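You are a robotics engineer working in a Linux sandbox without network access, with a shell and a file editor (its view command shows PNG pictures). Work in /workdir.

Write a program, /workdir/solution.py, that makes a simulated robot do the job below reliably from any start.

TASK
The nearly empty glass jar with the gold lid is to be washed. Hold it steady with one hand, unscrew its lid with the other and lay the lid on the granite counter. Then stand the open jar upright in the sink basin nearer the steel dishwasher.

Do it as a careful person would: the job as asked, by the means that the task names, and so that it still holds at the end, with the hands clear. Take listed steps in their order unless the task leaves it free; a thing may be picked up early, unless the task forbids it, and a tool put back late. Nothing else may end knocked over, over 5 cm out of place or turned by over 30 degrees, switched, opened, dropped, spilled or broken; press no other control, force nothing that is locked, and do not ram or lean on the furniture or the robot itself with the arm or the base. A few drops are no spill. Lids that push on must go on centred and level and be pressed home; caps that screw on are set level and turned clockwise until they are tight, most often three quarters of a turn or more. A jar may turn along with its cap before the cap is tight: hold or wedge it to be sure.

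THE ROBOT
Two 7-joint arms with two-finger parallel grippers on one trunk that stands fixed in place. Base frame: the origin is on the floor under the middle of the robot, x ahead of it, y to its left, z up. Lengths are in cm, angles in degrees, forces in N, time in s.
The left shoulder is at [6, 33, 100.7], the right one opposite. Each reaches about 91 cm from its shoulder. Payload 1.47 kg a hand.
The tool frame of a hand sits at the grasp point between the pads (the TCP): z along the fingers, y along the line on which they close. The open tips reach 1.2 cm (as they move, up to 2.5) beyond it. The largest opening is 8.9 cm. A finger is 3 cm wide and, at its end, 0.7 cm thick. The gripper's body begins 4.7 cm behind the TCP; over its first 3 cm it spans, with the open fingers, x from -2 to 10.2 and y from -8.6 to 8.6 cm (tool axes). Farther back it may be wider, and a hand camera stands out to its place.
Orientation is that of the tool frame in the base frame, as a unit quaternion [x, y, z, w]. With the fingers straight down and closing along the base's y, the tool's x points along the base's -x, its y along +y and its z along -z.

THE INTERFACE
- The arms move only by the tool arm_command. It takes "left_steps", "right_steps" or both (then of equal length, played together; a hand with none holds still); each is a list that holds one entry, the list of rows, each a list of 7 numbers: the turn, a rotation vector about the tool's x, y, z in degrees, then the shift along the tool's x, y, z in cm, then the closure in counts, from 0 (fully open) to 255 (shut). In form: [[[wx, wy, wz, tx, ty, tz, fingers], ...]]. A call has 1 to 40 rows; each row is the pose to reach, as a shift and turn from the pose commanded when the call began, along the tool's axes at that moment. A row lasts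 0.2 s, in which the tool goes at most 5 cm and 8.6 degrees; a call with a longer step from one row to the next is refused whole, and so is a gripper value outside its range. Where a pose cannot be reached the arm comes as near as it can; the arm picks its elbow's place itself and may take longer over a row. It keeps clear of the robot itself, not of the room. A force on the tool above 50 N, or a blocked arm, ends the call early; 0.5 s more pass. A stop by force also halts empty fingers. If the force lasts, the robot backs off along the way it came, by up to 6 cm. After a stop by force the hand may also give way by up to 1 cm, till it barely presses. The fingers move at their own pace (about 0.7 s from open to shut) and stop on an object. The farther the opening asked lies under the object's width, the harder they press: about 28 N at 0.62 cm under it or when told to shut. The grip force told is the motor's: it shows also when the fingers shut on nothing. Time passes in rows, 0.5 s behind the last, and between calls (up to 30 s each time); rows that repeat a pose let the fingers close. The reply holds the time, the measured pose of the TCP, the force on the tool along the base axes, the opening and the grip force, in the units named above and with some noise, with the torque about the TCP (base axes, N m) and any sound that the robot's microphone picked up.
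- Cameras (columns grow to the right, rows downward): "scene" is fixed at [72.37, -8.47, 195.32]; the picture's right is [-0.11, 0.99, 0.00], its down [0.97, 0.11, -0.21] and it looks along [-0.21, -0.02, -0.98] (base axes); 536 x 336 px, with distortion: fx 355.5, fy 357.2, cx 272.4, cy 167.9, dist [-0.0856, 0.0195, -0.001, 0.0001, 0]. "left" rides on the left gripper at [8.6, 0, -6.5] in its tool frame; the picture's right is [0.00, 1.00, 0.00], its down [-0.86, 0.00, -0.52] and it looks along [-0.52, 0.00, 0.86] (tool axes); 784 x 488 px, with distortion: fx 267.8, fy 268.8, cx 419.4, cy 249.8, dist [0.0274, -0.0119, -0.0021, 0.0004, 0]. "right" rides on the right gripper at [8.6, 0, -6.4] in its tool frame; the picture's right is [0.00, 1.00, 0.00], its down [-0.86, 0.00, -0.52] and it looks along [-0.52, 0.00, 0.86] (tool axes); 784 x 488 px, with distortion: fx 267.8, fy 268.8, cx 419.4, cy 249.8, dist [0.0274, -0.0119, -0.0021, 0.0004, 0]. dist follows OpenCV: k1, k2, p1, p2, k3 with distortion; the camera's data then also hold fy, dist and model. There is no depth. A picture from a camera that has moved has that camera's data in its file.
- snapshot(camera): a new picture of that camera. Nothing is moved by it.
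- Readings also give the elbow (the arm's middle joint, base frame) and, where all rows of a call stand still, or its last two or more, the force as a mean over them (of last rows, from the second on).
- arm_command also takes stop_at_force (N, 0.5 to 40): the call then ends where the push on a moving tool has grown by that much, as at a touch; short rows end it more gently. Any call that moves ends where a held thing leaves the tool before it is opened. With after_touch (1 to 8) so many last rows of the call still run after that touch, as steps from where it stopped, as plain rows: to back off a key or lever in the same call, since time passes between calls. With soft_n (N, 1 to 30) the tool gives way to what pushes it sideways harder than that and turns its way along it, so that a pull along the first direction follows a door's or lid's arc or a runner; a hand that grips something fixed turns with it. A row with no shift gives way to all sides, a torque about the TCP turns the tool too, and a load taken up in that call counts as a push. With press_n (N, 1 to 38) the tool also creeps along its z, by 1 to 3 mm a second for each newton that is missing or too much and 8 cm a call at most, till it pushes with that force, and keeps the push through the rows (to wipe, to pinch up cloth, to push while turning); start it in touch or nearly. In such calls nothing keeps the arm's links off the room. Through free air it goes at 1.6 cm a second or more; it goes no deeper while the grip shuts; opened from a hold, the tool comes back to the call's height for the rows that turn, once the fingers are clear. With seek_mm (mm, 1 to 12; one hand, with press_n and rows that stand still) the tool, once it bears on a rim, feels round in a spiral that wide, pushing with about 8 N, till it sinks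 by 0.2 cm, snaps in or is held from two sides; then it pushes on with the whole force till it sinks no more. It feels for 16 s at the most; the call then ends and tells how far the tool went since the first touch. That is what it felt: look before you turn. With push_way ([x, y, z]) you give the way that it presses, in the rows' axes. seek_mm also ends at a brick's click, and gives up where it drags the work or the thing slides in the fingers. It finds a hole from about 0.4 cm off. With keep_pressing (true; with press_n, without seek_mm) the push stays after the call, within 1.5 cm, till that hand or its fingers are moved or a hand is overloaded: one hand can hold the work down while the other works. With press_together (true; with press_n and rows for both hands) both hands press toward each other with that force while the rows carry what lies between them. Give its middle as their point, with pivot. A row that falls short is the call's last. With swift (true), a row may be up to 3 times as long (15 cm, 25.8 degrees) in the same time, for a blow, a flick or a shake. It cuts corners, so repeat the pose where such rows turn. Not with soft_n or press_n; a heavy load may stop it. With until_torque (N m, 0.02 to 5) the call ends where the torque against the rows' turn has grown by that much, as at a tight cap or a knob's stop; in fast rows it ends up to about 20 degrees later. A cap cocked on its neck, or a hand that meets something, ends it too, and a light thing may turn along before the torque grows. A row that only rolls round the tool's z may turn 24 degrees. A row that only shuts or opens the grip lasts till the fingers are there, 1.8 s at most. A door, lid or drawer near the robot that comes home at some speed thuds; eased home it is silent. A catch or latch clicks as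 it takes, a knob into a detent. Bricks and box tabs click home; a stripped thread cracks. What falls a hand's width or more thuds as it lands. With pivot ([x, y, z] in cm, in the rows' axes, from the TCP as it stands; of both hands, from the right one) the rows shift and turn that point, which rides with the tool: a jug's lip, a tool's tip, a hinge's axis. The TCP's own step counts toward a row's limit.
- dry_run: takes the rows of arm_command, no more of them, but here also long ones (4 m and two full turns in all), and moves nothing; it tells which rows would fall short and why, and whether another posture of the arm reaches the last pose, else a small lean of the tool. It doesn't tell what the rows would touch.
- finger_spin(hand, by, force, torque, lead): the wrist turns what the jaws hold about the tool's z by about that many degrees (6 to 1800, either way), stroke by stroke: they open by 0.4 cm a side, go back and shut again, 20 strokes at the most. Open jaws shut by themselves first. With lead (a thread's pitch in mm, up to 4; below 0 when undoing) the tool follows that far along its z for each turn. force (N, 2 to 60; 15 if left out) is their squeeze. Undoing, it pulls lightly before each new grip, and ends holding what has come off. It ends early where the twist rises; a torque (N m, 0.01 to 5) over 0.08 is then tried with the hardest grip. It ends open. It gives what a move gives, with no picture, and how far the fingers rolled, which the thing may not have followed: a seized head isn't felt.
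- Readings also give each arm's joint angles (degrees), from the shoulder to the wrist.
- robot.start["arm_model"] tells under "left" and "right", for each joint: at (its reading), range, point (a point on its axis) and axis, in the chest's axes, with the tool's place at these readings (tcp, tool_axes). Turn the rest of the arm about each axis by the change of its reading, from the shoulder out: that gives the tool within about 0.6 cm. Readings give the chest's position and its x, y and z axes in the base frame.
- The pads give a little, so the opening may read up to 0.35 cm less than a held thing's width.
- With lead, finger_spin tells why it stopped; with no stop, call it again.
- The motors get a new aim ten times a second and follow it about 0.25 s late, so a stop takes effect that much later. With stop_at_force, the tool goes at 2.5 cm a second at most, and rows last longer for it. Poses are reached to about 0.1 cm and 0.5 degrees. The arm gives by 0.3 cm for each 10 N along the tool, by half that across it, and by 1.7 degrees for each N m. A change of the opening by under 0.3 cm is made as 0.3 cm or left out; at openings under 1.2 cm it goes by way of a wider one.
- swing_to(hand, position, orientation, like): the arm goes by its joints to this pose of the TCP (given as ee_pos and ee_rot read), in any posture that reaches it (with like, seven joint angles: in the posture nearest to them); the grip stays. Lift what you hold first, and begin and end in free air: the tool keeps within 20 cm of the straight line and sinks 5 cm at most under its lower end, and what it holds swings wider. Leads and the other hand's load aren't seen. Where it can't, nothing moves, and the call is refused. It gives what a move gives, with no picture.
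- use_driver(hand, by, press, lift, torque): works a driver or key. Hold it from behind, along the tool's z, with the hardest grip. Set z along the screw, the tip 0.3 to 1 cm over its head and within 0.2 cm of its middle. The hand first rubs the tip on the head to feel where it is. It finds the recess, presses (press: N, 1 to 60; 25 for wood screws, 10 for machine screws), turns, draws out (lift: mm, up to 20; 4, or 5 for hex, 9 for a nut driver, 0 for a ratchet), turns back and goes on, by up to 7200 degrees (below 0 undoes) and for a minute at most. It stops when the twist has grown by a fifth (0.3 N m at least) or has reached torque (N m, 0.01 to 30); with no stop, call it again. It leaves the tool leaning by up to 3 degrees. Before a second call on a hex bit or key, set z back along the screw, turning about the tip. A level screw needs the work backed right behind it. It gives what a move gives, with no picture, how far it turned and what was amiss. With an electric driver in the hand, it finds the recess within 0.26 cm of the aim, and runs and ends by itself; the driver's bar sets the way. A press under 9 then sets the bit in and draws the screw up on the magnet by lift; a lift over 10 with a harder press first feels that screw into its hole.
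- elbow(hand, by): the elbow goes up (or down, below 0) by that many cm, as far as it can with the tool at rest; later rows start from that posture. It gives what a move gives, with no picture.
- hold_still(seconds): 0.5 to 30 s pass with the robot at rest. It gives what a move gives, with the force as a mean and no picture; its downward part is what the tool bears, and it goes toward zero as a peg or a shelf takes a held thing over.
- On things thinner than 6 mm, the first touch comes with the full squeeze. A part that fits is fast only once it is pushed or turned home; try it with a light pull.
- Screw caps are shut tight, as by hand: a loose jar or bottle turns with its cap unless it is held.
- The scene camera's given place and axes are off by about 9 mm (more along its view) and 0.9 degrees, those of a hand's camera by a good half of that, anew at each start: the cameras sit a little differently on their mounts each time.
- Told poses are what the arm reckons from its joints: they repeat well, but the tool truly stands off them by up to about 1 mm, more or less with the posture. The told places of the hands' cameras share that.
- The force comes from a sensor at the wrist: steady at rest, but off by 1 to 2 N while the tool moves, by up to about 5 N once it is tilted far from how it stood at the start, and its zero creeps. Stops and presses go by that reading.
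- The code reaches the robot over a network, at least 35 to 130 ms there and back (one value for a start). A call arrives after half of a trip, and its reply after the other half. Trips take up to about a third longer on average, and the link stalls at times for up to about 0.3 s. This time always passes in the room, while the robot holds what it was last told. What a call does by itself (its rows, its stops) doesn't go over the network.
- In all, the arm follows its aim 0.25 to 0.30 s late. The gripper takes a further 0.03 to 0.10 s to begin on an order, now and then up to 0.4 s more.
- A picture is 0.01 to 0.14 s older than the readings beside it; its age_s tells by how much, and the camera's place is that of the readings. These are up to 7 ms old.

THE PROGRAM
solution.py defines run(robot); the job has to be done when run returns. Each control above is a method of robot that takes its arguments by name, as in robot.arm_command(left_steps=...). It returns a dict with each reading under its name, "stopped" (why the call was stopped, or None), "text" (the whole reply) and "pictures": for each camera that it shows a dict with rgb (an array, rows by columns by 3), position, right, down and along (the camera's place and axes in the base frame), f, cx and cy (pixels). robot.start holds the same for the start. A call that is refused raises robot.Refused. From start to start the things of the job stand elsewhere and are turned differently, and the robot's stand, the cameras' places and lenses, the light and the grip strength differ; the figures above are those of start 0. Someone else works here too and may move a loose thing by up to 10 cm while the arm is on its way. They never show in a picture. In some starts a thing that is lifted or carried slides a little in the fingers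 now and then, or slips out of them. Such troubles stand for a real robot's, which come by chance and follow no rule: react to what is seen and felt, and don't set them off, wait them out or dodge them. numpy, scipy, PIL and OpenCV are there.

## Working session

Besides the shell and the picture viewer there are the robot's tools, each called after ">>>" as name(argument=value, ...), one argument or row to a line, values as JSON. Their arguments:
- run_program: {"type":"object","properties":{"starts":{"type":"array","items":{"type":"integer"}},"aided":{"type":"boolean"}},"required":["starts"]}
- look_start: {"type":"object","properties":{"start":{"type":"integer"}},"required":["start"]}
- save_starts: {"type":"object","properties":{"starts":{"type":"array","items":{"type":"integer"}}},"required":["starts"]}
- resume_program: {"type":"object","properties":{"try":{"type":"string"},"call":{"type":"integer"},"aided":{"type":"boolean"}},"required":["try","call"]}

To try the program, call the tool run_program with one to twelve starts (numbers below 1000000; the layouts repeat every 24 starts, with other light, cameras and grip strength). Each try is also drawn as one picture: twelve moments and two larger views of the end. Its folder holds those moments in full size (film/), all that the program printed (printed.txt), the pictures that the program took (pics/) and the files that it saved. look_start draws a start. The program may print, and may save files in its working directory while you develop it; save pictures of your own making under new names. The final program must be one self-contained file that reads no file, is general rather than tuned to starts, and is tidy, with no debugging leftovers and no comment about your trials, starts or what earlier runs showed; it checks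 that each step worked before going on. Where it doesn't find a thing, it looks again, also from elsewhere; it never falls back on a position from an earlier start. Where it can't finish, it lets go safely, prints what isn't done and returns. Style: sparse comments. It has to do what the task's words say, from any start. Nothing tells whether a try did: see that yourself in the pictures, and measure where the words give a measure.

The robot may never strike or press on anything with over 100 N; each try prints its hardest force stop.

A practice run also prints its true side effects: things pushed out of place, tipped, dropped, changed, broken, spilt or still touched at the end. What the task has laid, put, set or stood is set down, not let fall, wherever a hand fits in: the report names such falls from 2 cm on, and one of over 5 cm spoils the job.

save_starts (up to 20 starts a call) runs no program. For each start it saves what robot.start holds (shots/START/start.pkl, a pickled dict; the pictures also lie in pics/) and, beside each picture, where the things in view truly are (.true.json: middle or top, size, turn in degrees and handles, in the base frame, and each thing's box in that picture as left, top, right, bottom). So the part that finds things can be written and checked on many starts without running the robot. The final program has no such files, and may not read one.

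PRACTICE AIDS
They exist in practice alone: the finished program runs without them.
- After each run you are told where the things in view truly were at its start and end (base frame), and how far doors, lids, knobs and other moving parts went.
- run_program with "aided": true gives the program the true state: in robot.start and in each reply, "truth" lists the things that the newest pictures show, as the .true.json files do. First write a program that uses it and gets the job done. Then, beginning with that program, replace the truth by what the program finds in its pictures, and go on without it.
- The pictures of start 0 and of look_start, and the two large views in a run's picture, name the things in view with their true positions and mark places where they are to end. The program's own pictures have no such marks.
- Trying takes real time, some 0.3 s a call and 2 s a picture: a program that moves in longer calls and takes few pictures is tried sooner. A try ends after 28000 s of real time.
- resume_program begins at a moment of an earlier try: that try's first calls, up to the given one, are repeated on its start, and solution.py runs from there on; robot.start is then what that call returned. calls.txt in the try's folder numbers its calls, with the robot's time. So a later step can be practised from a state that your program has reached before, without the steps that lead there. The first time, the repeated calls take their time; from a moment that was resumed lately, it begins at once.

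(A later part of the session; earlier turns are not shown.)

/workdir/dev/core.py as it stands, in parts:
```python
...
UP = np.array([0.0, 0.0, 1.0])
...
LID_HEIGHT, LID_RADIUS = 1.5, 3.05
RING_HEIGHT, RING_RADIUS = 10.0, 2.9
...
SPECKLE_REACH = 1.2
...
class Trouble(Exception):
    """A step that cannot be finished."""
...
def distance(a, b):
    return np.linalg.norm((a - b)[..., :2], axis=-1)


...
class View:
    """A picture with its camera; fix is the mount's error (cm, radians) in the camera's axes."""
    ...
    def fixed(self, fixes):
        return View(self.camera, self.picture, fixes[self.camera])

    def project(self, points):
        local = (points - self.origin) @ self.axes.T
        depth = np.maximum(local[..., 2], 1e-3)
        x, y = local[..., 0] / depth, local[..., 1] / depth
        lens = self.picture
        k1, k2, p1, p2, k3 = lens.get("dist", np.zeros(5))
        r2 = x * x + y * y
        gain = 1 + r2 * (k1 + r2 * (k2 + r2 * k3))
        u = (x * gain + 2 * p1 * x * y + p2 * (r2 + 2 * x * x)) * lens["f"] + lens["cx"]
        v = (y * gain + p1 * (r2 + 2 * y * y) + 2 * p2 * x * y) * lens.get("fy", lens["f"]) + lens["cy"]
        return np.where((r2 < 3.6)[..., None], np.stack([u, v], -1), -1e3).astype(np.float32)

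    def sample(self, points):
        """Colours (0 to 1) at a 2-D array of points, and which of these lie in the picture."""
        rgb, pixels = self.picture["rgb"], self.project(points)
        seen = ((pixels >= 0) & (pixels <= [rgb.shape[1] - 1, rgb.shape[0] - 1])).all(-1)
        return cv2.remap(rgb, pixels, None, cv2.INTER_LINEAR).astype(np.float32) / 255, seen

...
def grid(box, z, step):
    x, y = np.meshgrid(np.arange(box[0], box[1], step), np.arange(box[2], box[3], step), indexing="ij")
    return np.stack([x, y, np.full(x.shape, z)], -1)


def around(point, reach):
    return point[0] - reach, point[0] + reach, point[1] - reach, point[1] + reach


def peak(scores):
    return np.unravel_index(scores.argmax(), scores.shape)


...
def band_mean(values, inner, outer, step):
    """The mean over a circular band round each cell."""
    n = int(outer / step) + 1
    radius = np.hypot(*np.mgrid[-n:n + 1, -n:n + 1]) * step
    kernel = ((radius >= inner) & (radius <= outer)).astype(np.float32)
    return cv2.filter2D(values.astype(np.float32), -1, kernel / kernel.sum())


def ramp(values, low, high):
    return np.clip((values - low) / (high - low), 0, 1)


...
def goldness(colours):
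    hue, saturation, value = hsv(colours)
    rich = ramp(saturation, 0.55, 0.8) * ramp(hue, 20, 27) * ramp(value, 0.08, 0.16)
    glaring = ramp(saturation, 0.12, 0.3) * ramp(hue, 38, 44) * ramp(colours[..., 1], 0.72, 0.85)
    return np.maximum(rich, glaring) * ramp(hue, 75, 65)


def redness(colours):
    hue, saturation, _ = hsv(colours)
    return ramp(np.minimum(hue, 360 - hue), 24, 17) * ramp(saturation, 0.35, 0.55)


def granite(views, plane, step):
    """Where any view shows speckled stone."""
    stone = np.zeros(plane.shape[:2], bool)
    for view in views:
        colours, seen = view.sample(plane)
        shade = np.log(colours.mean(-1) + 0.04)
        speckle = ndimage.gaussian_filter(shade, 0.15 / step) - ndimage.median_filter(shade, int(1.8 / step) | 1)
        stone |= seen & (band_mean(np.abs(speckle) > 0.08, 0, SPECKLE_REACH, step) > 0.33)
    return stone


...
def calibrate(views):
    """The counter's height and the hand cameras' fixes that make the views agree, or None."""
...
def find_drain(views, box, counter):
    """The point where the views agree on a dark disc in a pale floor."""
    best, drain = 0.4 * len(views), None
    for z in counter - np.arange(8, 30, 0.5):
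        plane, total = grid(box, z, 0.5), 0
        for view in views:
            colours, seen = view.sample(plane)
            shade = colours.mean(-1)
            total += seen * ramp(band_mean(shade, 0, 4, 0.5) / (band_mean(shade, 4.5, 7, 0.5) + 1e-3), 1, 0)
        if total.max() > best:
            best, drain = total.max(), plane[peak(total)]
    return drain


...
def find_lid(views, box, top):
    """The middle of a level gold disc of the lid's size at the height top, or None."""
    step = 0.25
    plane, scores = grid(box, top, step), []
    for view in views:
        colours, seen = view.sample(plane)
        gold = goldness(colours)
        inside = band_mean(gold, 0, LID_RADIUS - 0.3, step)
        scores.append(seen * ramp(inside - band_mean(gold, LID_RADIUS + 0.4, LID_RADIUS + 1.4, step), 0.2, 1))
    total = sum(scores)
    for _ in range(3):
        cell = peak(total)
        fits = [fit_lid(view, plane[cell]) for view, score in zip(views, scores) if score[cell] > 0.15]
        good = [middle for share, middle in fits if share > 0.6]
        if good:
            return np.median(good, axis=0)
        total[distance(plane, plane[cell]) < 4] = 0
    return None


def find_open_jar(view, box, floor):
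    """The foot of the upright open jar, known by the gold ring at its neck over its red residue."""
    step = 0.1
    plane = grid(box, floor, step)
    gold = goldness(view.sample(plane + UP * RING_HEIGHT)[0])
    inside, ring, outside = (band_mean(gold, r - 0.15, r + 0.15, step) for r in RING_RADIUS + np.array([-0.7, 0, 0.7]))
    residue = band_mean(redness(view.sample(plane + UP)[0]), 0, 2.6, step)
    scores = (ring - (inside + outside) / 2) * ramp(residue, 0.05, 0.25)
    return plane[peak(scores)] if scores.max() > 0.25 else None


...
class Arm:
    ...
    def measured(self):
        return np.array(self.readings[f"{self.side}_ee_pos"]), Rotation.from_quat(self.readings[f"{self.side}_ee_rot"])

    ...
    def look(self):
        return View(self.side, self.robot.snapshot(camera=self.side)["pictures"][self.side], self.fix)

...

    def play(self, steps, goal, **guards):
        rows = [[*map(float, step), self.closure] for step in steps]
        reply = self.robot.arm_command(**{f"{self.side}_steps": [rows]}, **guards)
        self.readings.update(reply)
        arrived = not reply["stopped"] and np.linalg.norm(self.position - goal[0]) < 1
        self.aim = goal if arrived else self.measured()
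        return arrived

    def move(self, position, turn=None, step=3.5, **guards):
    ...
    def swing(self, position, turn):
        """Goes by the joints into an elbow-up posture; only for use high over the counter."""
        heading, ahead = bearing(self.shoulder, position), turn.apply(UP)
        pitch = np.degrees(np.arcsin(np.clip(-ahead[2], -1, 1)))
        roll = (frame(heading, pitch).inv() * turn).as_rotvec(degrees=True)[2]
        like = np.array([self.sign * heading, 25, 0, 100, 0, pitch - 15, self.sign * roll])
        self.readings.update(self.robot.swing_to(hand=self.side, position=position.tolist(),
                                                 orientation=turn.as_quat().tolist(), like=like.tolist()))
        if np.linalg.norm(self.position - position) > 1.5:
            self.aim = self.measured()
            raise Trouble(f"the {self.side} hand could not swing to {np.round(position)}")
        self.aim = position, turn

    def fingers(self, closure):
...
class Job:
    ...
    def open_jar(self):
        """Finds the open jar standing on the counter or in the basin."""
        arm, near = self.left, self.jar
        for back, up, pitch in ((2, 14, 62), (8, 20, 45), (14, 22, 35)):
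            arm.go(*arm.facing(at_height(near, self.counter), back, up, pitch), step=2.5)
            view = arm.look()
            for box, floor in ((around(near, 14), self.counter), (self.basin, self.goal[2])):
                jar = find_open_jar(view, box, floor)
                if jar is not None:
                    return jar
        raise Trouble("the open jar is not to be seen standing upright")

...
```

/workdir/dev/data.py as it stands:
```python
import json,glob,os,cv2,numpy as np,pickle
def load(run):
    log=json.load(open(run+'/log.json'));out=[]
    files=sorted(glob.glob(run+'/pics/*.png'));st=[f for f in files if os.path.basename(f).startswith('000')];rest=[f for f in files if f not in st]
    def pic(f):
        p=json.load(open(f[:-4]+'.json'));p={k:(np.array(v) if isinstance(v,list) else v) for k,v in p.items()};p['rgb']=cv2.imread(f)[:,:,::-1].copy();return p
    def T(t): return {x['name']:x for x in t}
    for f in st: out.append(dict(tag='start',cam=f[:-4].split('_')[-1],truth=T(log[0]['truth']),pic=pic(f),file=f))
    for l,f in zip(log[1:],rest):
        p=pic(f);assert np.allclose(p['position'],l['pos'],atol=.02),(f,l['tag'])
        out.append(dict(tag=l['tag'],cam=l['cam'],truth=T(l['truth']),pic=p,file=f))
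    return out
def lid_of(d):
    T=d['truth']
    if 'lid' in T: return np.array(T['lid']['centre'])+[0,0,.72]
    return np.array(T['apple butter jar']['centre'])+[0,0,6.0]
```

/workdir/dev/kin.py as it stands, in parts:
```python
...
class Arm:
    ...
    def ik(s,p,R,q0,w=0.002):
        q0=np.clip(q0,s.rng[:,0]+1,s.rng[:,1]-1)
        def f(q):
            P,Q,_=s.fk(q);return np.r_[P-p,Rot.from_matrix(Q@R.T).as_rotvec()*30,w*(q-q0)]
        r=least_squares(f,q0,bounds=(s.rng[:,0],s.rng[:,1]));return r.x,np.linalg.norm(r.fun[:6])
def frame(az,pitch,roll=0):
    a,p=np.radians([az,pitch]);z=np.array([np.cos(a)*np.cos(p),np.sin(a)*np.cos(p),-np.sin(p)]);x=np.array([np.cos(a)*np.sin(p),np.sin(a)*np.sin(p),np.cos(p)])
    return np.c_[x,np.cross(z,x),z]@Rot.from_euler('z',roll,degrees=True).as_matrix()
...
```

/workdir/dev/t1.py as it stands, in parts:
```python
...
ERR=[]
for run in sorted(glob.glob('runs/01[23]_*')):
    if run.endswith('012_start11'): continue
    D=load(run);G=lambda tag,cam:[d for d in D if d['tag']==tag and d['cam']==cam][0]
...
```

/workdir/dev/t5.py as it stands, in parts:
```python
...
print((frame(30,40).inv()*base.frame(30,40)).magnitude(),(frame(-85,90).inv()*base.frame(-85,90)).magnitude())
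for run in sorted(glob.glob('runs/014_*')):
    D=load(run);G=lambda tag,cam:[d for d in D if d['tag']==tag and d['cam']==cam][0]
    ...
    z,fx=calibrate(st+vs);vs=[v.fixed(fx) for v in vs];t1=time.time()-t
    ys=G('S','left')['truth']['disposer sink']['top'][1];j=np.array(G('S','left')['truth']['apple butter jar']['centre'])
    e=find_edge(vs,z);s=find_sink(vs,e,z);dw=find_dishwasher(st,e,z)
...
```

```bash
cd /workdir; python3 - <<'E'
s=open('dev/core.py').read()
s=s.replace('''def granite(views, plane, step):
    """Where any view shows speckled stone."""
    stone = np.zeros(plane.shape[:2], bool)
    for view in views:
        colours, seen = view.sample(plane)
        shade = np.log(colours.mean(-1) + 0.04)
        speckle = ndimage.gaussian_filter(shade, 0.15 / step) - ndimage.median_filter(shade, int(1.8 / step) | 1)
        stone |= seen & (band_mean(np.abs(speckle) > 0.08, 0, SPECKLE_REACH, step) > 0.33)
    return stone
''','''def specks(colours, step):
    shade = np.log(colours.mean(-1) + 0.04)
    return np.abs(ndimage.gaussian_filter(shade, 0.15 / step) - ndimage.median_filter(shade, int(1.8 / step) | 1)) > 0.08


def granite(views, plane, step):
    """Where any view shows speckled stone."""
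    stone = np.zeros(plane.shape[:2], bool)
    for view in views:
        colours, seen = view.sample(plane)
        stone |= seen & (band_mean(specks(colours, step), 0, SPECKLE_REACH, step) > 0.33)
    return stone
''')
s=s.replace('''        inside = band_mean(gold, 0, LID_RADIUS - 0.3, step)
        scores.append(seen * ramp(inside - band_mean(gold, LID_RADIUS + 0.4, LID_RADIUS + 1.4, step), 0.2, 1))
''','''        inside = band_mean(gold, 0, LID_RADIUS - 0.3, step)
        outside = band_mean(gold, LID_RADIUS + 0.4, LID_RADIUS + 1.4, step)
        smooth = ramp(band_mean(specks(colours, step), 0, LID_RADIUS - 0.7, step), 0.25, 0.1)
        scores.append(seen * smooth * ramp(inside - outside, 0.2, 1))
''')
s=s.replace('''def find_open_jar(view, box, floor):
    """The foot of the upright open jar, known by the gold ring at its neck over its red residue."""
    step = 0.1
    plane = grid(box, floor, step)
    gold = goldness(view.sample(plane + UP * RING_HEIGHT)[0])
    inside, ring, outside = (band_mean(gold, r - 0.15, r + 0.15, step) for r in RING_RADIUS + np.array([-0.7, 0, 0.7]))
    residue = band_mean(redness(view.sample(plane + UP)[0]), 0, 2.6, step)
    scores = (ring - (inside + outside) / 2) * ramp(residue, 0.05, 0.25)
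    return plane[peak(scores)] if scores.max() > 0.25 else None
''','''def find_open_jar(view, places):
    """The foot of the upright open jar, known by the gold ring at its neck over its red residue."""
    step, best, foot = 0.1, 0.28, None
    for box, floor in places:
        plane = grid(box, floor, step)
        gold = goldness(view.sample(plane + UP * RING_HEIGHT)[0])
        inside, ring, outside = (band_mean(gold, RING_RADIUS + off - 0.15, RING_RADIUS + off + 0.15, step)
                                 for off in (-0.7, 0, 0.7))
        residue = band_mean(redness(view.sample(plane + UP)[0]), 0, 2.6, step)
        scores = (ring - (inside + outside) / 2) * ramp(residue, 0.05, 0.25)
        if scores.max() > best:
            best, foot = scores.max(), plane[peak(scores)]
    return foot
''')
s=s.replace('''            view = arm.look()
            for box, floor in ((around(near, 14), self.counter), (self.basin, self.goal[2])):
                jar = find_open_jar(view, box, floor)
                if jar is not None:
                    return jar
''','''            jar = find_open_jar(arm.look(), [(around(near, 14), self.counter), (self.basin, self.goal[2])])
            if jar is not None:
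                return jar
''')
s=s.replace("best, drain = 0.4 * len(views), None","best, drain = 0.7 * len(views), None")
open('dev/core.py','w').write(s)
E
cat > dev/t7.py <<'E'
import sys,time;sys.path.insert(0,'dev')
from data import *
src=open('dev/core.py').read()
src=src.replace("        good = [middle for share","        DBG.setdefault('fits',[]).append([(round(float(s[cell]),2)) for s in scores if s[cell]>.15]+[round(float(f[0]),2) for f in fits])\n        good = [middle for share")
DBG={};exec(src)
np.set_printoptions(precision=2,suppress=True,linewidth=220)
for run in sorted(glob.glob('runs/014_*')):
    D=load(run);G=lambda tag,cam:[d for d in D if d['tag']==tag and d['cam']==cam][0]
    st=[View(c,G('start',c)['pic']) for c in('right','left')];vs=[View(c,G(t_,c)['pic']) for t_,c in [('B','right'),('A','right'),('S2','left'),('S','left')]]
    z,fx=calibrate(st+vs);vs=[v.fixed(fx) for v in vs]
    ys=G('S','left')['truth']['disposer sink']['top'][1];j=np.array(G('S','left')['truth']['apple butter jar']['centre'])
    e=50.5;s=[0,ys-23];DBG['fits']=[]
    lid=find_lid(vs,(e-3,e+52,-85,s[1]+4),z+11.6);f1=DBG['fits'];DBG['fits']=[]
    fp=[find_lid(vs,b,z+11.6) for b in((e-3,e+52,-85,j[1]-7),(j[0]+7,e+52,-85,s[1]+4))]
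    print(run[9:],'%.2f'%distance(lid,j),f1,'false',fp,[x for x in DBG['fits'] if x])
for run in sorted(glob.glob('runs/01[23]_*')):
    if run.endswith('012_start11'): continue
    D=load(run);G=lambda tag,cam,i=0:[d for d in D if d['tag']==tag and d['cam']==cam][i]
    z,fx=calibrate([View(c,G(t_,c)['pic']) for t_,c in [('start','right'),('B','right'),('A','right'),('start','left'),('L1','left')]]);out=[]
    for t_,c,i in [('C1','right',0),('watch','right',0),('held','right',0),('watch','right',-1)]:
        d=G(t_,c,i);v=View(c,d['pic'],fx[c]);l=lid_of(d);DBG['fits']=[]
        f=find_lid([v],around(l,15),l[2]+z-91.5);out.append((None if f is None else round(distance(f,l),2),DBG['fits']))
    j=np.array(d['truth']['apple butter jar']['centre']);DBG['fits']=[]
    out.append(('nolid',find_lid([v],around(j,7),z+11.6),[x for x in DBG['fits'] if x]))
    print(run[9:],str(out).replace('np.float64','').replace('np.float32',''))
E
python3 dev/t7.py | sed 's/np.float64//g'
```

```text
start24 0.04 [[0.87, 0.86, 0.61, 0.91, 0.85, 0.87]] false [None, None] []
start25 0.12 [[0.79, 0.76, 0.49, 0.53, 0.9, 0.87, 0.7, 0.81]] false [None, None] []
start26 0.12 [[0.72, 0.65, 0.87, 0.92]] false [None, None] []
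start27 0.22 [[0.82, 0.78, 0.92, 0.89]] false [None, None] [[0.36, 0.3]]
start28 0.19 [[0.72, 0.7, 0.57, 0.24, 0.69, 0.68, 0.62, 0.92]] false [None, None] []
start29 0.17 [[0.93, 0.9, 0.73, 0.95, 0.87, 0.78]] false [None, None] []
start30 0.24 [[0.83, 0.67, 0.95, 0.86]] false [None, None] []
start31 0.08 [[0.75, 0.71, 0.64, 0.45, 0.83, 0.85, 0.82, 0.0]] false [None, None] []
start32 0.13 [[0.86, 0.84, 0.92, 0.79]] false [None, None] []
start33 0.04 [[0.71, 0.69, 0.57, 0.54, 0.68, 0.63, 0.73, 0.86]] false [None, None] []
start34 0.06 [[0.88, 0.78, 0.35, 0.21, 0.85, 0.95, 0.97, 0.57]] false [None, None] []
start35 0.16 [[0.72, 0.54, 0.67, 0.63, 0.49, 0.92, 0.95, 0.89]] false [None, None] []
start1 [((0.05), [[0.85, 0.97]]), ((0.15), [[0.93, 0.95]]), ((0.12), [[0.9, 0.97]]), ((0.3), [[0.88, 0.8]]), ('nolid', None, [])]
start12 [((0.2), [[0.81, 0.84]]), ((0.17), [[0.89, 0.95]]), ((0.12), [[0.9, 1.0]]), ((0.23), [[0.86, 0.88]]), ('nolid', None, [])]
start2 [((0.17), [[0.84, 0.82]]), ((0.29), [[0.93, 1.0]]), ((0.16), [[0.9, 1.0]]), ((0.19), [[0.91, 0.8]]), ('nolid', None, [])]
start21 [((0.11), [[0.74, 0.82]]), ((0.15), [[0.87, 0.95]]), ((0.12), [[0.9, 0.97]]), ((0.13), [[0.76, 0.68]]), ('nolid', None, [])]
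start5 [((0.1), [[0.79, 0.89]]), ((0.29), [[0.86, 0.95]]), ((0.23), [[0.87, 0.97]]), ((0.26), [[0.84, 0.71]]), ('nolid', None, [])]
start10 [((0.05), [[0.78, 0.87]]), ((0.3), [[0.79, 0.97]]), ((0.27), [[0.87, 0.97]]), ((0.2), [[0.82, 0.77]]), ('nolid', None, [])]
start11 [((0.39), [[0.84, 0.92]]), ((0.29), [[0.78, 0.95]]), ((0.16), [[0.88, 1.0]]), ((0.24), [[0.87, 0.86]]), ('nolid', None, [])]
start3 [((0.03), [[0.81, 0.92]]), ((0.23), [[0.87, 1.0]]), ((0.24), [[0.9, 1.0]]), ((0.19), [[0.89, 0.87]]), ('nolid', None, [])]
start4 [((0.26), [[0.83, 0.95]]), ((0.34), [[0.82, 1.0]]), ((0.24), [[0.89, 1.0]]), ((0.23), [[0.81, 0.74]]), ('nolid', array([ 59.87, -22.1 , 103.13]), [[0.79, 0.74]])]
start6 [((0.05), [[0.79, 0.95]]), ((0.28), [[0.86, 0.95]]), ((0.19), [[0.87, 0.95]]), ((0.31), [[0.83, 0.76]]), ('nolid', None, [])]
start7 [((0.15), [[0.78, 0.89]]), ((0.15), [[0.8, 1.0]]), ((0.1), [[0.85, 1.0]]), ((0.25), [[0.81, 0.77]]), ('nolid', None, [])]
start8 [((0.07), [[0.7, 0.71]]), ((0.2), [[0.64, 0.82]]), ((0.1), [[0.83, 0.97]]), ((0.29), [[0.7, 0.83]]), ('nolid', None, [])]
start9 [((0.21), [[0.84, 0.92]]), ((0.38), [[0.87, 1.0]]), ((0.27), [[0.87, 1.0]]), ((0.27), [[0.84, 0.67]]), ('nolid', None, [])]
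```

```bash
cd /workdir; sed -i 's/if share > 0.6\]/if share > 0.5]/' dev/core.py; cat > dev/wrap.py <<'E'


_run = run
def run(robot):
    import json, inspect
    out = open('trace.txt', 'w'); LOG = [dict(tag='start', truth=robot.start.get('truth', []))]; n = [0]
    class Proxy:
        start, Refused = robot.start, robot.Refused
        def __getattr__(self, name):
            def call(**k):
                r = getattr(robot, name)(**k); n[0] += 1
                fr = [f for f in inspect.stack(0)[1:] if f.function not in ('run', 'play', 'move', 'go', 'fingers', '<module>')][:3]
                tag = '<'.join(f.function for f in fr if f.filename == fr[0].filename)
                T = ' '.join('%s%s%s' % (t['name'][-3], [round(x, 1) for x in t['centre']], t.get('tilt') or '') for t in r.get('truth', []) if t['name'] in ('lid', 'apple butter jar'))
                if name == 'snapshot':
                    LOG.append(dict(tag=tag, cam=k['camera'], truth=r.get('truth', []), pos=list(r['pictures'][k['camera']]['position'])))
                    print(n[0], tag, k['camera'][0], T, file=out, flush=True)
                else:
                    h = k.get('hand') or ('left' if 'left_steps' in k else 'right')
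                    snd = [l[:70] for l in r['text'].split('\n') if any(w in l for w in ('sound', 'hear', 'short', 'thud'))]
                    print(n[0], tag, h[0], r['time'], [round(x, 1) for x in r[h + '_ee_pos']], 'F', r[h + '_force'], r[h + '_opening'], T, (r['stopped'] or '').split('): ')[-1][:45].replace('the force on the tool changed by as much as w', 'TOUCH'), *snd, file=out, flush=True)
                return r
            return call
    try: _run(Proxy())
    finally: json.dump(LOG, open('log.json', 'w'))
E
cat > dev/tr.sh <<'E'
#!/bin/bash
sed "s/, /,/g" $1 | cut -c1-${2:-190}
E
cat dev/core.py dev/wrap.py > solution.py
```

```text
(no output)
```

>>> run_program(
  starts=[37,38,39],
  aided=true,
)

```text
start 37: the program ran to its end; ended at 117 s after 72 calls; force stops 0; side effects: none; picture: runs/015_start37/film.png
truly, at the start (base frame, cm): apple butter jar middle [62.3, -36.9, 97.1], turned -80.0 degrees; disposer sink top [81.7, 7.5, 74.5], turned 0.0 degrees; lid middle [62.3, -36.9, 102.4], turned -80.0 degrees
truly, at the end (base frame, cm): apple butter jar middle [58.0, -24.5, 97.1], turned -67.0 degrees; disposer sink top [81.7, 7.5, 74.5], turned 0.0 degrees; lid middle [64.2, -38.7, 92.2], turned -107.0 degrees
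Stopped: the left hand could not get to [ 57. -23. 105.]. Not done: stand the open jar in the basin nearer the dishwasher.

start 38: the program ran to its end; ended at 113 s after 72 calls; force stops 0; side effects: none; picture: runs/015_start38/film.png
truly, at the start (base frame, cm): apple butter jar middle [74.3, -25.0, 97.1], turned -44.0 degrees; disposer sink top [81.7, 7.5, 74.5], turned 0.0 degrees
truly, at the end (base frame, cm): apple butter jar middle [57.9, -23.8, 97.1], turned -41.0 degrees; disposer sink top [81.7, 7.5, 74.5], turned 0.0 degrees; lid middle [64.1, -37.7, 92.2], turned -82.0 degrees
truly, parts that move: hand soap pump slides from 0 (shut) to 13 (open) mm: -0 at the start, -0 to -0 on the way, -0 at the end
Stopped: the left hand could not get to [ 57. -22. 105.]. Not done: stand the open jar in the basin nearer the dishwasher.

start 39: the program ran to its end; ended at 146 s after 95 calls; force stops 0; side effects: none; picture: runs/015_start39/film.png
truly, at the start (base frame, cm): apple butter jar middle [68.2, -25.7, 97.1], turned -161.0 degrees; disposer sink top [81.7, 12.5, 74.5], turned 0.0 degrees; lid middle [68.2, -25.7, 102.4], turned -161.0 degrees
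truly, at the end (base frame, cm): apple butter jar middle [75.7, 4.4, 80.1], turned -127.0 degrees; disposer sink top [81.7, 12.5, 74.5], turned 0.0 degrees; lid middle [63.4, -33.4, 92.2], turned 168.0 degrees; yellow rag middle [72.4, 32.4, 91.5], its own corners [[64.3, 29.6, 88.4], [79.8, 29.4, 88.1], [80.4, 35.3, 89.6], [64.8, 35.6, 89.4]], 47% lying open; loofah scrubber middle [84.0, 32.6, 93.8]; squeezed lemon half middle [104.7, -6.8, 94.3], turned -50.0 degrees; hand soap bottle middle [109.0, 0.5, 100.4], turned -62.0 degrees; paper towel roll middle [110.3, -19.2, 106.7], turned 0.0 degrees
truly, parts that move: disposer plate turns from 0 (shut) to 360 (open) degrees: 0 at the start, 0 to 0 on the way, 0 at the end
Done: the lid lies on the counter and the open jar stands in the basin.
```

```bash
cd /workdir; dev/tr.sh runs/015_start37/trace.txt 200; dev/tr.sh runs/015_start39/trace.txt 200 | tail -26
```

```text
1 swing<survey r 2.8 [56.0,-30.0,117.0] F [0.8,-0.9,0.2] 8.88 j[62.3,-36.9,97.1] l[62.3,-36.9,102.4] 
2 look_around<survey r 3.8 [56.0,-30.0,117.0] F [0.8,-0.8,0.4] 8.88 j[62.3,-36.9,97.1] l[62.3,-36.9,102.4] 
3 look<look_around<survey r j[62.3,-36.9,97.1] l[62.3,-36.9,102.4]
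4 look_around<survey r 6.6 [52.0,-27.9,116.0] F [-1.6,-3.0,0.6] 8.88 j[62.3,-36.9,97.1] l[62.3,-36.9,102.4] 
5 look<look_around<survey r j[62.3,-36.9,97.1] l[62.3,-36.9,102.4]
6 swing<survey l 9.8 [56.0,6.0,117.0] F [-1.0,0.5,-2.3] 8.88 j[62.3,-36.9,97.1] l[62.3,-36.9,102.4] 
7 look_around<survey l 10.8 [56.0,6.0,117.0] F [-1.0,0.4,-2.1] 8.88 j[62.3,-36.9,97.1] l[62.3,-36.9,102.4] 
8 look<look_around<survey l j[62.3,-36.9,97.1] l[62.3,-36.9,102.4]
9 look_around<survey l 12.8 [52.0,18.0,119.0] F [-1.9,1.1,-2.8] 8.88 j[62.3,-36.9,97.1] l[62.3,-36.9,102.4] 
10 look<look_around<survey l j[62.3,-36.9,97.1] l[62.3,-36.9,102.4]
11 fetch<hold_jar r 17.4 [52.5,-36.3,107.4] F [-2.4,-2.6,0.8] 8.88 j[62.3,-36.9,97.1] l[62.3,-36.9,102.4] 
12 look<jar_stays<fetch r j[62.3,-36.9,97.1] l[62.3,-36.9,102.4]
13 fetch<hold_jar r 18.8 [55.4,-36.5,103.0] F [-2.4,-2.5,1.1] 8.88 j[62.3,-36.9,97.1] l[62.3,-36.9,102.4] 
14 look<jar_stays<fetch r j[62.3,-36.9,97.1] l[62.3,-36.9,102.4]
15 fetch<hold_jar r 20.8 [62.0,-36.9,99.5] F [-2.7,-2.4,0.9] 8.88 j[62.3,-36.9,97.1] l[62.3,-36.9,102.4] 
16 grasp<fetch<hold_jar r 22.6 [62.0,-36.9,99.5] F [-2.3,-2.9,3.4] 6.93 j[62.3,-36.9,97.1] l[62.3,-36.9,102.4] 
17 carry<fetch<hold_jar r 23.6 [61.9,-36.9,100.8] F [-1.6,-2.7,-1.2] 6.93 j[62.3,-37.0,98.5] l[62.3,-37.0,103.7] 
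18 carry<fetch<hold_jar r 25.0 [60.6,-32.8,100.9] F [-1.8,-2.7,-1.1] 6.93 j[60.9,-32.8,98.6] l[60.9,-32.8,103.9] 
19 carry<fetch<hold_jar r 26.5 [59.1,-28.7,100.9] F [-1.8,-2.9,-1.1] 6.93 j[59.5,-28.7,98.6] l[59.5,-28.7,103.9] 
20 carry<fetch<hold_jar r 27.9 [57.7,-24.5,100.9] F [-1.4,-2.3,-1.2] 6.93 j[58.0,-24.5,98.6] l[58.1,-24.5,103.9] 
21 set_down<fetch<hold_jar r 30.4 [57.8,-24.6,99.5] F [-1.6,-2.9,1.0] 6.93 j[58.1,-24.5,97.2] l[58.1,-24.5,102.4] TOUCH
22 set_down<fetch<hold_jar r 31.7 [57.8,-24.6,99.5] F [-1.7,-3.1,1.6] 6.93 j[58.1,-24.5,97.2] l[58.1,-24.5,102.4] TOUCH
23 release<set_down<fetch r 32.7 [57.8,-24.6,99.5] F [-1.8,-2.9,0.7] 8.88 j[58.1,-24.5,97.1] l[58.1,-24.5,102.4] 
24 fetch<hold_jar r 34.4 [50.8,-25.7,100.4] F [-1.8,-3.0,0.7] 8.88 j[58.1,-24.5,97.1] l[58.1,-24.5,102.4] 
25 rise<fetch<hold_jar r 36.4 [50.8,-25.8,107.3] F [-1.4,-2.4,1.1] 8.88 j[58.1,-24.5,97.1] l[58.1,-24.5,102.4] 
26 rise<watch<steady r 37.4 [50.8,-25.8,108.3] F [-1.5,-2.7,0.9] 8.88 j[58.1,-24.5,97.1] l[58.1,-24.5,102.4] 
27 watch<steady<hold_jar r 39.3 [56.2,-40.5,112.2] F [0.0,-1.2,0.1] 8.88 j[58.1,-24.5,97.1] l[58.1,-24.5,102.4] 
28 look<jar_stays<steady r j[58.1,-24.5,97.1] l[58.1,-24.5,102.4]
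29 steady<hold_jar l 43.0 [50.8,-16.5,106.4] F [-1.1,0.3,-2.9] 8.88 j[58.1,-24.5,97.1] l[58.1,-24.5,102.4] 
30 look<jar_stays<steady r j[58.1,-24.5,97.1] l[58.1,-24.5,102.4]
31 steady<hold_jar l 44.6 [52.8,-18.6,97.9] F [-1.1,-0.1,-4.0] 8.88 j[58.1,-24.5,97.1] l[58.1,-24.5,102.4] 
32 look<jar_stays<steady r j[58.1,-24.5,97.1] l[58.1,-24.5,102.4]
33 steady<hold_jar l 46.9 [57.9,-24.3,97.9] F [-1.0,0.2,-3.8] 8.88 j[58.1,-24.5,97.1] l[58.1,-24.5,102.4] 
34 grasp<steady<hold_jar l 48.6 [57.9,-24.2,97.9] F [-1.1,-0.1,-3.8] 7.03 j[58.1,-24.5,97.1] l[58.1,-24.5,102.4] 
35 watch<take_lid_off r 49.7 [56.3,-40.5,112.2] F [-0.1,-1.6,0.1] 8.88 j[58.1,-24.5,97.1] l[58.1,-24.5,102.4] 
36 look<take_lid_off r j[58.1,-24.5,97.1] l[58.1,-24.5,102.4]
37 unscrew<take_lid_off r 53.7 [58.1,-24.6,113.4] F [0.3,-0.2,-0.3] 8.88 j[58.1,-24.5,97.1] l[58.1,-24.5,102.4] 
38 unscrew<take_lid_off r 54.9 [58.2,-24.7,106.9] F [0.7,-0.2,0.0] 8.88 j[58.1,-24.5,97.1] l[58.1,-24.5,102.4] 
39 unscrew<take_lid_off r 57.3 [58.1,-24.6,103.4] F [0.5,0.1,0.2] 8.88 j[58.1,-24.5,97.1] l[58.1,-24.5,102.4] 
40 grasp<unscrew<take_lid_off r 59.0 [58.1,-24.6,103.4] F [-1.0,0.5,-0.1] 6.05 j[58.1,-24.5,97.1] l[58.1,-24.5,102.4] 
41 unscrew<take_lid_off r 61.9 [58.2,-24.6,103.5] F [-0.7,1.9,-0.2] 6.05 j[58.1,-24.6,97.2] l[58.1,-24.6,102.5] 
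42 release<unscrew<take_lid_off r 63.0 [58.2,-24.6,103.5] F [0.2,-0.1,-0.3] 7.43 j[58.1,-24.5,97.2] l[58.1,-24.5,102.5] 
43 unscrew<take_lid_off r 65.8 [58.1,-24.6,103.4] F [0.5,0.2,-0.4] 7.43 j[58.1,-24.5,97.1] l[58.1,-24.5,102.5] 
44 grasp<unscrew<take_lid_off r 67.5 [58.1,-24.6,103.5] F [-2.4,0.4,0.5] 6.01 j[58.1,-24.5,97.2] l[58.1,-24.5,102.5] 
45 unscrew<take_lid_off r 70.3 [58.1,-24.6,103.6] F [-1.1,1.5,-0.2] 6.01 j[58.0,-24.6,97.2] l[58.0,-24.6,102.6] 
46 release<unscrew<take_lid_off r 71.3 [58.1,-24.6,103.6] F [0.0,0.0,-0.3] 7.52 j[58.1,-24.5,97.2] l[58.1,-24.5,102.6] 
47 unscrew<take_lid_off r 74.2 [58.1,-24.7,103.5] F [0.6,0.2,-0.3] 7.52 j[58.1,-24.5,97.2] l[58.1,-24.5,102.6] 
48 grasp<unscrew<take_lid_off r 76.0 [58.1,-24.7,103.6] F [-0.5,0.6,-0.4] 6.05 j[58.1,-24.5,97.1] l[58.1,-24.5,102.6] 
49 unscrew<take_lid_off r 78.8 [58.1,-24.6,103.7] F [0.7,0.8,-0.3] 6.05 j[58.0,-24.6,97.2] l[58.0,-24.6,102.7] 
50 release<unscrew<take_lid_off r 79.9 [58.1,-24.6,103.7] F [0.5,0.2,-0.3] 7.52 j[58.0,-24.5,97.1] l[58.0,-24.5,102.7] 
51 unscrew<take_lid_off r 82.7 [58.1,-24.7,103.6] F [0.1,0.0,-0.3] 7.52 j[58.1,-24.5,97.1] l[58.1,-24.5,102.7] 
52 grasp<unscrew<take_lid_off r 84.5 [58.1,-24.6,103.6] F [-1.2,0.3,-0.2] 6.05 j[58.1,-24.5,97.2] l[58.1,-24.5,102.7] 
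53 unscrew<take_lid_off r 87.3 [58.1,-24.6,103.7] F [0.4,0.1,-0.1] 6.05 j[58.0,-24.6,97.2] l[58.0,-24.6,102.7] 
54 unscrew<take_lid_off r 90.5 [58.1,-24.7,106.7] F [0.4,0.0,-0.4] 6.05 j[58.1,-24.5,97.2] l[58.0,-24.7,105.7] 
55 carry<lay_lid<take_lid_off r 92.1 [60.2,-29.4,106.6] F [0.2,0.0,-0.2] 6.05 j[58.1,-24.5,97.2] l[60.1,-29.4,105.7] 
56 carry<lay_lid<take_lid_off r 93.7 [62.2,-34.0,106.6] F [0.5,0.2,-0.6] 6.05 j[58.1,-24.5,97.2] l[62.1,-34.0,105.7] 
57 carry<lay_lid<take_lid_off r 95.1 [64.2,-38.7,106.6] F [0.2,0.3,-0.2] 6.05 j[58.1,-24.5,97.2] l[64.1,-38.7,105.7] 
58 carry<lay_lid<take_lid_off r 96.5 [64.3,-38.7,101.0] F [0.2,0.3,-0.4] 6.05 j[58.1,-24.5,97.2] l[64.2,-38.7,100.0] 
59 carry<lay_lid<take_lid_off r 98.2 [64.2,-38.6,95.2] F [0.3,0.3,-0.2] 6.05 j[58.1,-24.5,97.2] l[64.1,-38.6,94.3] 
60 set_down<lay_lid<take_lid_off r 100.8 [64.3,-38.7,93.7] F [0.4,0.1,0.4] 6.05 j[58.0,-24.5,97.2] l[64.2,-38.6,92.7] TOUCH
61 set_down<lay_lid<take_lid_off r 102.2 [64.3,-38.7,93.7] F [0.4,0.3,0.3] 6.05 j[58.0,-24.5,97.2] l[64.2,-38.6,92.7] TOUCH
62 release<set_down<lay_lid r 103.2 [64.3,-38.7,93.7] F [0.4,0.2,0.1] 8.88 j[58.0,-24.5,97.2] l[64.2,-38.7,92.2] 
63 rise<watch<take_lid_off r 105.0 [64.3,-38.6,108.3] F [-0.1,0.0,-0.1] 8.88 j[58.1,-24.5,97.2] l[64.2,-38.7,92.2] 
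64 watch<take_lid_off r 107.1 [56.1,-40.5,112.3] F [-0.1,-1.6,0.0] 8.88 j[58.0,-24.5,97.2] l[64.2,-38.7,92.2] 
65 look<take_lid_off r j[58.0,-24.5,97.2] l[64.2,-38.7,92.2]
66 release<stand_in_sink l 108.3 [57.9,-24.2,97.9] F [-0.5,0.4,-3.9] 8.88 j[58.0,-24.5,97.1] l[64.2,-38.7,92.2] 
67 stand_in_sink l 109.8 [57.3,-23.6,100.4] F [-0.6,0.1,-3.8] 8.88 j[58.0,-24.5,97.1] l[64.2,-38.7,92.2] 
68 stand_in_sink l 112.6 [57.5,-23.8,101.5] F [-0.5,-0.1,-2.2] 8.88 j[58.0,-24.5,97.1] l[64.2,-38.7,92.2]  left hand out of reach,approached as far as the arm can: row 5 (row 5
69 open_jar<stand_in_sink l 113.9 [56.0,-22.1,103.7] F [-0.6,0.4,-2.2] 8.88 j[58.0,-24.5,97.1] l[64.2,-38.7,92.2] 
70 release<set_down<let_go r 114.7 [56.2,-40.5,112.3] F [-0.2,-1.7,0.2] 8.88 j[58.0,-24.5,97.1] l[64.2,-38.7,92.2] 
71 release<set_down<let_go l 115.6 [56.0,-22.1,103.7] F [-0.6,0.4,-2.2] 8.88 j[58.0,-24.5,97.1] l[64.2,-38.7,92.2] 
72 rise<let_go l 117.3 [56.0,-22.0,107.3] F [-0.9,0.0,-2.2] 8.88 j[58.0,-24.5,97.1] l[64.2,-38.7,92.2] 
70 look<open_jar<stand_in_sink l j[57.6,-19.2,97.1] l[63.4,-33.4,92.2]
71 take_from_above<stand_in_sink l 108.7 [57.0,-18.6,105.1] F [-0.3,-0.6,-0.2] 8.83 j[57.6,-19.2,97.1] l[63.4,-33.4,92.2] 
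72 take_from_above<stand_in_sink l 111.7 [57.3,-19.0,99.6] F [-0.3,-0.6,-0.2] 8.83 j[57.6,-19.2,97.1] l[63.4,-33.4,92.2] 
73 grasp<take_from_above<stand_in_sink l 112.9 [57.3,-19.0,99.6] F [-0.4,-0.5,-0.2] 7.0 j[57.6,-19.2,97.2] l[63.4,-33.4,92.2] 
74 carry<carry_to_sink<stand_in_sink l 114.4 [57.4,-19.0,102.8] F [0.2,-0.3,2.1] 6.16 j[57.6,-19.2,97.2] l[63.4,-33.4,92.2] the held thing left the tool; the commanded p
75 set_down<carry_to_sink<stand_in_sink l 115.6 [57.4,-19.0,102.8] F [0.3,-0.6,0.6] 6.16 j[57.6,-19.2,97.2] l[63.4,-33.4,92.2] TOUCH
76 release<set_down<carry_to_sink l 116.7 [57.4,-19.0,102.8] F [-0.3,-0.5,-0.3] 8.88 j[57.6,-19.2,97.1] l[63.4,-33.4,92.2] 
77 open_jar<stand_in_sink l 117.9 [56.0,-17.5,105.6] F [-0.2,-0.5,-0.4] 8.88 j[57.6,-19.2,97.1] l[63.4,-33.4,92.2] 
78 look<open_jar<stand_in_sink l j[57.6,-19.2,97.1] l[63.4,-33.4,92.2]
79 take_from_above<stand_in_sink l 119.1 [57.0,-18.7,105.2] F [-0.5,-0.4,-0.4] 8.88 j[57.6,-19.2,97.1] l[63.4,-33.4,92.2] 
80 take_from_above<stand_in_sink l 122.1 [57.4,-19.1,99.7] F [-0.4,-0.3,-0.3] 8.88 j[57.6,-19.2,97.1] l[63.4,-33.4,92.2] 
81 grasp<take_from_above<stand_in_sink l 123.8 [57.4,-19.0,99.7] F [-0.4,-0.3,-0.1] 6.92 j[57.6,-19.3,97.1] l[63.4,-33.4,92.2] 
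82 carry<carry_to_sink<stand_in_sink l 125.1 [57.4,-19.1,102.6] F [-0.2,-0.5,-2.3] 6.92 j[57.6,-19.3,100.1] l[63.4,-33.4,92.2] 
83 carry<carry_to_sink<stand_in_sink l 126.5 [61.0,-14.3,102.7] F [-0.2,-0.5,-2.3] 6.92 j[61.2,-14.5,100.1] l[63.4,-33.4,92.2] 
84 carry<carry_to_sink<stand_in_sink l 127.9 [64.7,-9.6,102.7] F [-0.3,-0.4,-2.4] 6.92 j[64.9,-9.8,100.1] l[63.4,-33.4,92.2] 
85 carry<carry_to_sink<stand_in_sink l 129.5 [68.3,-4.8,102.6] F [0.0,-0.3,-2.5] 6.92 j[68.5,-5.0,100.1] l[63.4,-33.4,92.2] 
86 carry<carry_to_sink<stand_in_sink l 130.9 [71.8,-0.2,102.7] F [-0.3,-0.4,-2.3] 6.92 j[72.0,-0.3,100.1] l[63.4,-33.4,92.2] 
87 carry<carry_to_sink<stand_in_sink l 132.3 [75.4,4.6,102.7] F [-0.3,-0.4,-2.6] 6.92 j[75.7,4.4,100.2] l[63.4,-33.4,92.2] 
88 carry<carry_to_sink<stand_in_sink l 133.8 [75.4,4.6,97.4] F [-0.2,-0.2,-2.4] 6.92 j[75.7,4.5,94.8] l[63.4,-33.4,92.2] 
89 carry<carry_to_sink<stand_in_sink l 135.2 [75.5,4.6,92.0] F [-0.4,-0.4,-2.2] 6.92 j[75.7,4.5,89.5] l[63.4,-33.4,92.2] 
90 carry<carry_to_sink<stand_in_sink l 136.6 [75.4,4.6,86.7] F [-0.3,-0.3,-2.4] 6.92 j[75.6,4.5,84.1] l[63.4,-33.4,92.2] 
91 set_down<carry_to_sink<stand_in_sink l 140.8 [75.4,4.6,83.0] F [-0.4,-0.4,-1.8] 6.92 j[75.7,4.5,80.2]1 l[63.4,-33.4,92.2] TOUCH
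92 set_down<carry_to_sink<stand_in_sink l 142.0 [75.4,4.6,83.0] F [0.0,-0.7,-0.1] 6.92 j[75.7,4.5,80.2]1 l[63.4,-33.4,92.2] TOUCH
93 release<set_down<carry_to_sink l 143.0 [75.4,4.6,83.0] F [-0.3,-0.5,-0.2] 8.88 j[75.7,4.4,80.1] l[63.4,-33.4,92.2] 
94 open_jar<stand_in_sink l 145.8 [73.5,5.4,105.6] F [-0.1,-0.5,-0.6] 8.88 j[75.7,4.4,80.1] l[63.4,-33.4,92.2] 
95 look<open_jar<stand_in_sink l j[75.7,4.4,80.1] l[63.4,-33.4,92.2]
```

```bash
cd /workdir; grep -h "reach" runs/015_start3[78]/trace.txt | cut -c1-60; dev/tr.sh runs/015_start38/trace.txt 150 | tail -6; grep -h "^jar l\|^ l\|^grip l" runs/012_start12/printed.txt | cut -c1-260 | tail -9; cat > dev/reach.py <<'E'
import sys;sys.path.insert(0,'dev')
from kin import *
np.set_printoptions(precision=1,suppress=True,linewidth=200)
L=Arm('left')
for p in [(57.5,-23.8,101.5),(56.0,-22.1,103.7),(56,-22,107.3)]:
    az=np.degrees(np.arctan2(p[1]-33,p[0]-6));q,e=L.ik(np.array(p),frame(az,62),np.array([45,40,0,60,0,40,0.]));print(p,e,q)
E
python3 dev/reach.py
```

```text
68 stand_in_sink l 112.6 [57.5, -23.8, 101.5] F [-0.5, -0.1,
68 stand_in_sink l 108.2 [57.1, -22.9, 101.7] F [-0.4, -0.3,
67 stand_in_sink l 105.3 [57.0,-22.6,100.6] F [-0.8,-0.3,0.6] 8.84 j[57.9,-23.8,97.1] l[64.1,-37.7,92.2] 
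68 stand_in_sink l 108.2 [57.1,-22.9,101.7] F [-0.4,-0.3,0.2] 8.84 j[57.9,-23.8,97.1] l[64.1,-37.7,92.2]  left hand out of reach,approached as far as 
69 open_jar<stand_in_sink l 109.4 [55.7,-21.2,104.1] F [-0.5,-0.1,0.1] 8.84 j[57.9,-23.8,97.1] l[64.1,-37.7,92.2] 
70 release<set_down<let_go r 110.2 [55.8,-39.9,112.5] F [-0.3,-0.1,0.0] 8.84 j[57.9,-23.8,97.1] l[64.1,-37.7,92.2] 
71 release<set_down<let_go l 111.1 [55.7,-21.2,104.0] F [-0.6,0.0,0.2] 8.84 j[57.9,-23.8,97.1] l[64.1,-37.7,92.2] 
72 rise<let_go l 112.8 [55.6,-21.2,107.4] F [-0.8,-0.1,0.0] 8.84 j[57.9,-23.8,97.1] l[64.1,-37.7,92.2] 
 l 97.8 [57.52, -18.39, 100.55] F [-0.7, 1.3, 0.1] Mz -0.06 8.83 0.0 [('jar', [58.5, -19.4, 97.1], 0), ('lid', [64.4, -33.4, 92.2], 0)]  []
 l 100.0 [57.86, -18.82, 102.52] F [-0.5, 0.2, 0.4] Mz 0.01 8.83 0.0 [('jar', [58.5, -19.4, 97.1], 0), ('lid', [64.4, -33.4, 92.2], 0)]  []
 l 101.6 [58.34, -19.29, 100.34] F [-0.4, 0.5, 0.3] Mz -0.01 8.83 0.0 [('jar', [58.5, -19.4, 97.1], 0), ('lid', [64.4, -33.4, 92.2], 0)]  []
grip l 103.3 [58.35, -19.28, 100.31] F [-0.3, 0.4, 0.5] Mz -0.01 7.12 28.0 [('jar', [58.5, -19.4, 97.1], 0), ('lid', [64.4, -33.4, 92.2], 0)]  []
jar l 104.5 [58.35, -19.26, 103.48] F [-0.3, 0.4, -1.7] Mz 0.0 7.12 27.3 [('jar', [58.5, -19.4, 100.3], 0), ('lid', [64.4, -33.4, 92.2], 0)]  []
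jar l 107.8 [75.47, 4.58, 103.55] F [-0.3, 0.8, -1.2] Mz -0.04 7.12 27.7 [('jar', [75.7, 4.5, 100.4], 0), ('lid', [64.4, -33.4, 92.2], 0)]  []
jar l 110.2 [75.45, 4.65, 85.54] F [-0.6, 0.5, -1.1] Mz -0.02 7.12 27.4 [('jar', [75.6, 4.6, 82.4], 0), ('lid', [64.4, -33.4, 92.2], 0)]  []
jar l 113.2 [75.5, 4.55, 83.33] F [-0.4, 0.3, 0.3] Mz -0.01 7.12 27.5 [('jar', [75.7, 4.5, 80.2], 0), ('lid', [64.4, -33.4, 92.2], 0)] stopped in row 12 (left hand): the force on the tool changed by as much as was asked; the commanded pose now l []
grip l 114.3 [75.5, 4.56, 83.33] F [-0.6, 0.5, 0.7] Mz -0.01 8.88 0.1 [('jar', [75.7, 4.5, 80.1], 0), ('lid', [64.4, -33.4, 92.2], 0)]  []
(57.5, -23.8, 101.5) 0.00019560652300695095 [47.4 41.2  0.7 60.7 -0.6 50.   0.3]
(56.0, -22.1, 103.7) 0.00013412628493817213 [47.2 34.7  0.8 67.8 -0.7 49.5  0.3]
(56, -22, 107.3) 0.00022114899730014885 [47.3 35.1  0.8 61.3 -0.6 55.6  0.3]
```

```bash
cd /workdir; python3 - <<'E'
s=open('dev/wrap.py').read()
s=s.replace("l[:70] for l","l[:400] for l").replace("*snd, file","*snd, 'q', [round(x) for x in r[h + '_joint angles']], file")
open('dev/wrap.py','w').write(s)
s=open('dev/core.py').read()
s=s.replace('''        arrived = not reply["stopped"] and np.linalg.norm(self.position - goal[0]) < 1
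        self.aim = goal if arrived else self.measured()
        return arrived
''','''        return self.settle(goal, reply)
''').replace('''        self.readings.update(reply)
        return self.settle''','''        return self.settle''').replace('''    def play(self''','''    def settle(self, goal, reply):
        """Takes in a reply, keeps track of the commanded pose and tells whether the goal was reached."""
        self.readings.update(reply)
        position, turn = self.measured()
        near = np.linalg.norm(position - goal[0]) < 1 and (turn.inv() * goal[1]).magnitude() < np.radians(3)
        arrived = near and not reply["stopped"]
        self.aim = goal if arrived else (position, turn)
        return arrived

    def play(self''')
s=s.replace('''        self.readings.update(self.robot.swing_to(hand=self.side, position=position.tolist(),
                                                 orientation=turn.as_quat().tolist(), like=like.tolist()))
        if np.linalg.norm(self.position - position) > 1.5:
            self.aim = self.measured()
            raise Trouble(f"the {self.side} hand could not swing to {np.round(position)}")
        self.aim = position, turn
''','''        reply = self.robot.swing_to(hand=self.side, position=position.tolist(),
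                                    orientation=turn.as_quat().tolist(), like=like.tolist())
        if not self.settle((position, turn), reply):
            raise Trouble(f"the {self.side} hand could not swing to {np.round(position)}")
''')
open('dev/core.py','w').write(s)
E
cat dev/core.py dev/wrap.py > solution.py
```

```text
(no output)
```

>>> run_program(
  starts=[37],
  aided=true,
)

```text
start 37: the program ran to its end; ended at 114 s after 71 calls; force stops 0; side effects: none; picture: runs/016_start37/film.png
truly, at the start (base frame, cm): apple butter jar middle [62.3, -36.9, 97.1], turned -80.0 degrees; disposer sink top [81.7, 7.5, 74.5], turned 0.0 degrees; lid middle [62.3, -36.9, 102.4], turned -80.0 degrees
truly, at the end (base frame, cm): apple butter jar middle [58.2, -24.8, 97.1], turned -67.0 degrees; disposer sink top [81.7, 7.5, 74.5], turned 0.0 degrees; lid middle [64.3, -38.7, 92.2], turned -108.0 degrees
The left hand is not clear: the left hand could not get to [ 57. -24. 107.].
Stopped: the left hand could not get to [ 58. -24. 102.]. Not done: stand the open jar in the basin nearer the dishwasher.
```

```bash
cd /workdir; grep " l [0-9]" runs/016_start37/trace.txt | sed 's/, /,/g; s/ F \[[^]]*\]//; s/ j\[[^]]*\] l\[[^]]*\]//' | cut -c1-520
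```

```text
6 swing<survey l 9.6 [56.0,6.0,117.0] 8.88  q [22,-11,2,114,26,36,-35]
7 look_around<survey l 10.7 [56.0,6.0,117.0] 8.88  q [22,-11,2,114,25,36,-35]
9 look_around<survey l 12.7 [51.9,18.0,119.0] 8.88  q [1,-32,16,133,4,29,6]
29 steady<hold_jar l 42.0 [50.9,-16.5,106.4] 8.88  q [-108,-14,148,120,-29,-20,32]
31 steady<hold_jar l 43.6 [52.8,-18.7,98.0] 8.88  q [-105,-48,143,114,-1,-62,26]
33 steady<hold_jar l 45.6 [57.9,-24.3,97.9] 8.88  q [-110,-57,144,93,-1,-52,30]
34 grasp<steady<hold_jar l 47.4 [57.9,-24.3,98.0] 7.03  q [-110,-57,144,93,-1,-52,30]
66 release<stand_in_sink l 106.9 [57.9,-24.3,98.0] 8.88  q [-110,-57,145,93,-1,-52,29]
67 stand_in_sink l 108.3 [57.2,-23.8,100.4] 8.88  q [-109,-47,145,99,-10,-43,31]
68 stand_in_sink l 111.1 [57.4,-23.9,101.5] 8.88  left hand out of reach,approached as far as the arm can: row 5 (row 5: the arm is stretched; short by 0.4 cm and 10.0 degrees) q [-118,-68,99,34,-89,-54,154]
70 release<set_down<let_go l 112.8 [57.4,-24.0,101.5] 8.88  q [-118,-68,99,34,-89,-54,154]
71 rise<let_go l 113.7 [57.3,-23.9,102.3] 8.88  left hand out of reach,approached as far as the arm can: row 1 (row 1: the arm is stretched; short by 2.0 cm and 0.0 degrees) q [-120,-68,98,30,-90,-55,158]
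```

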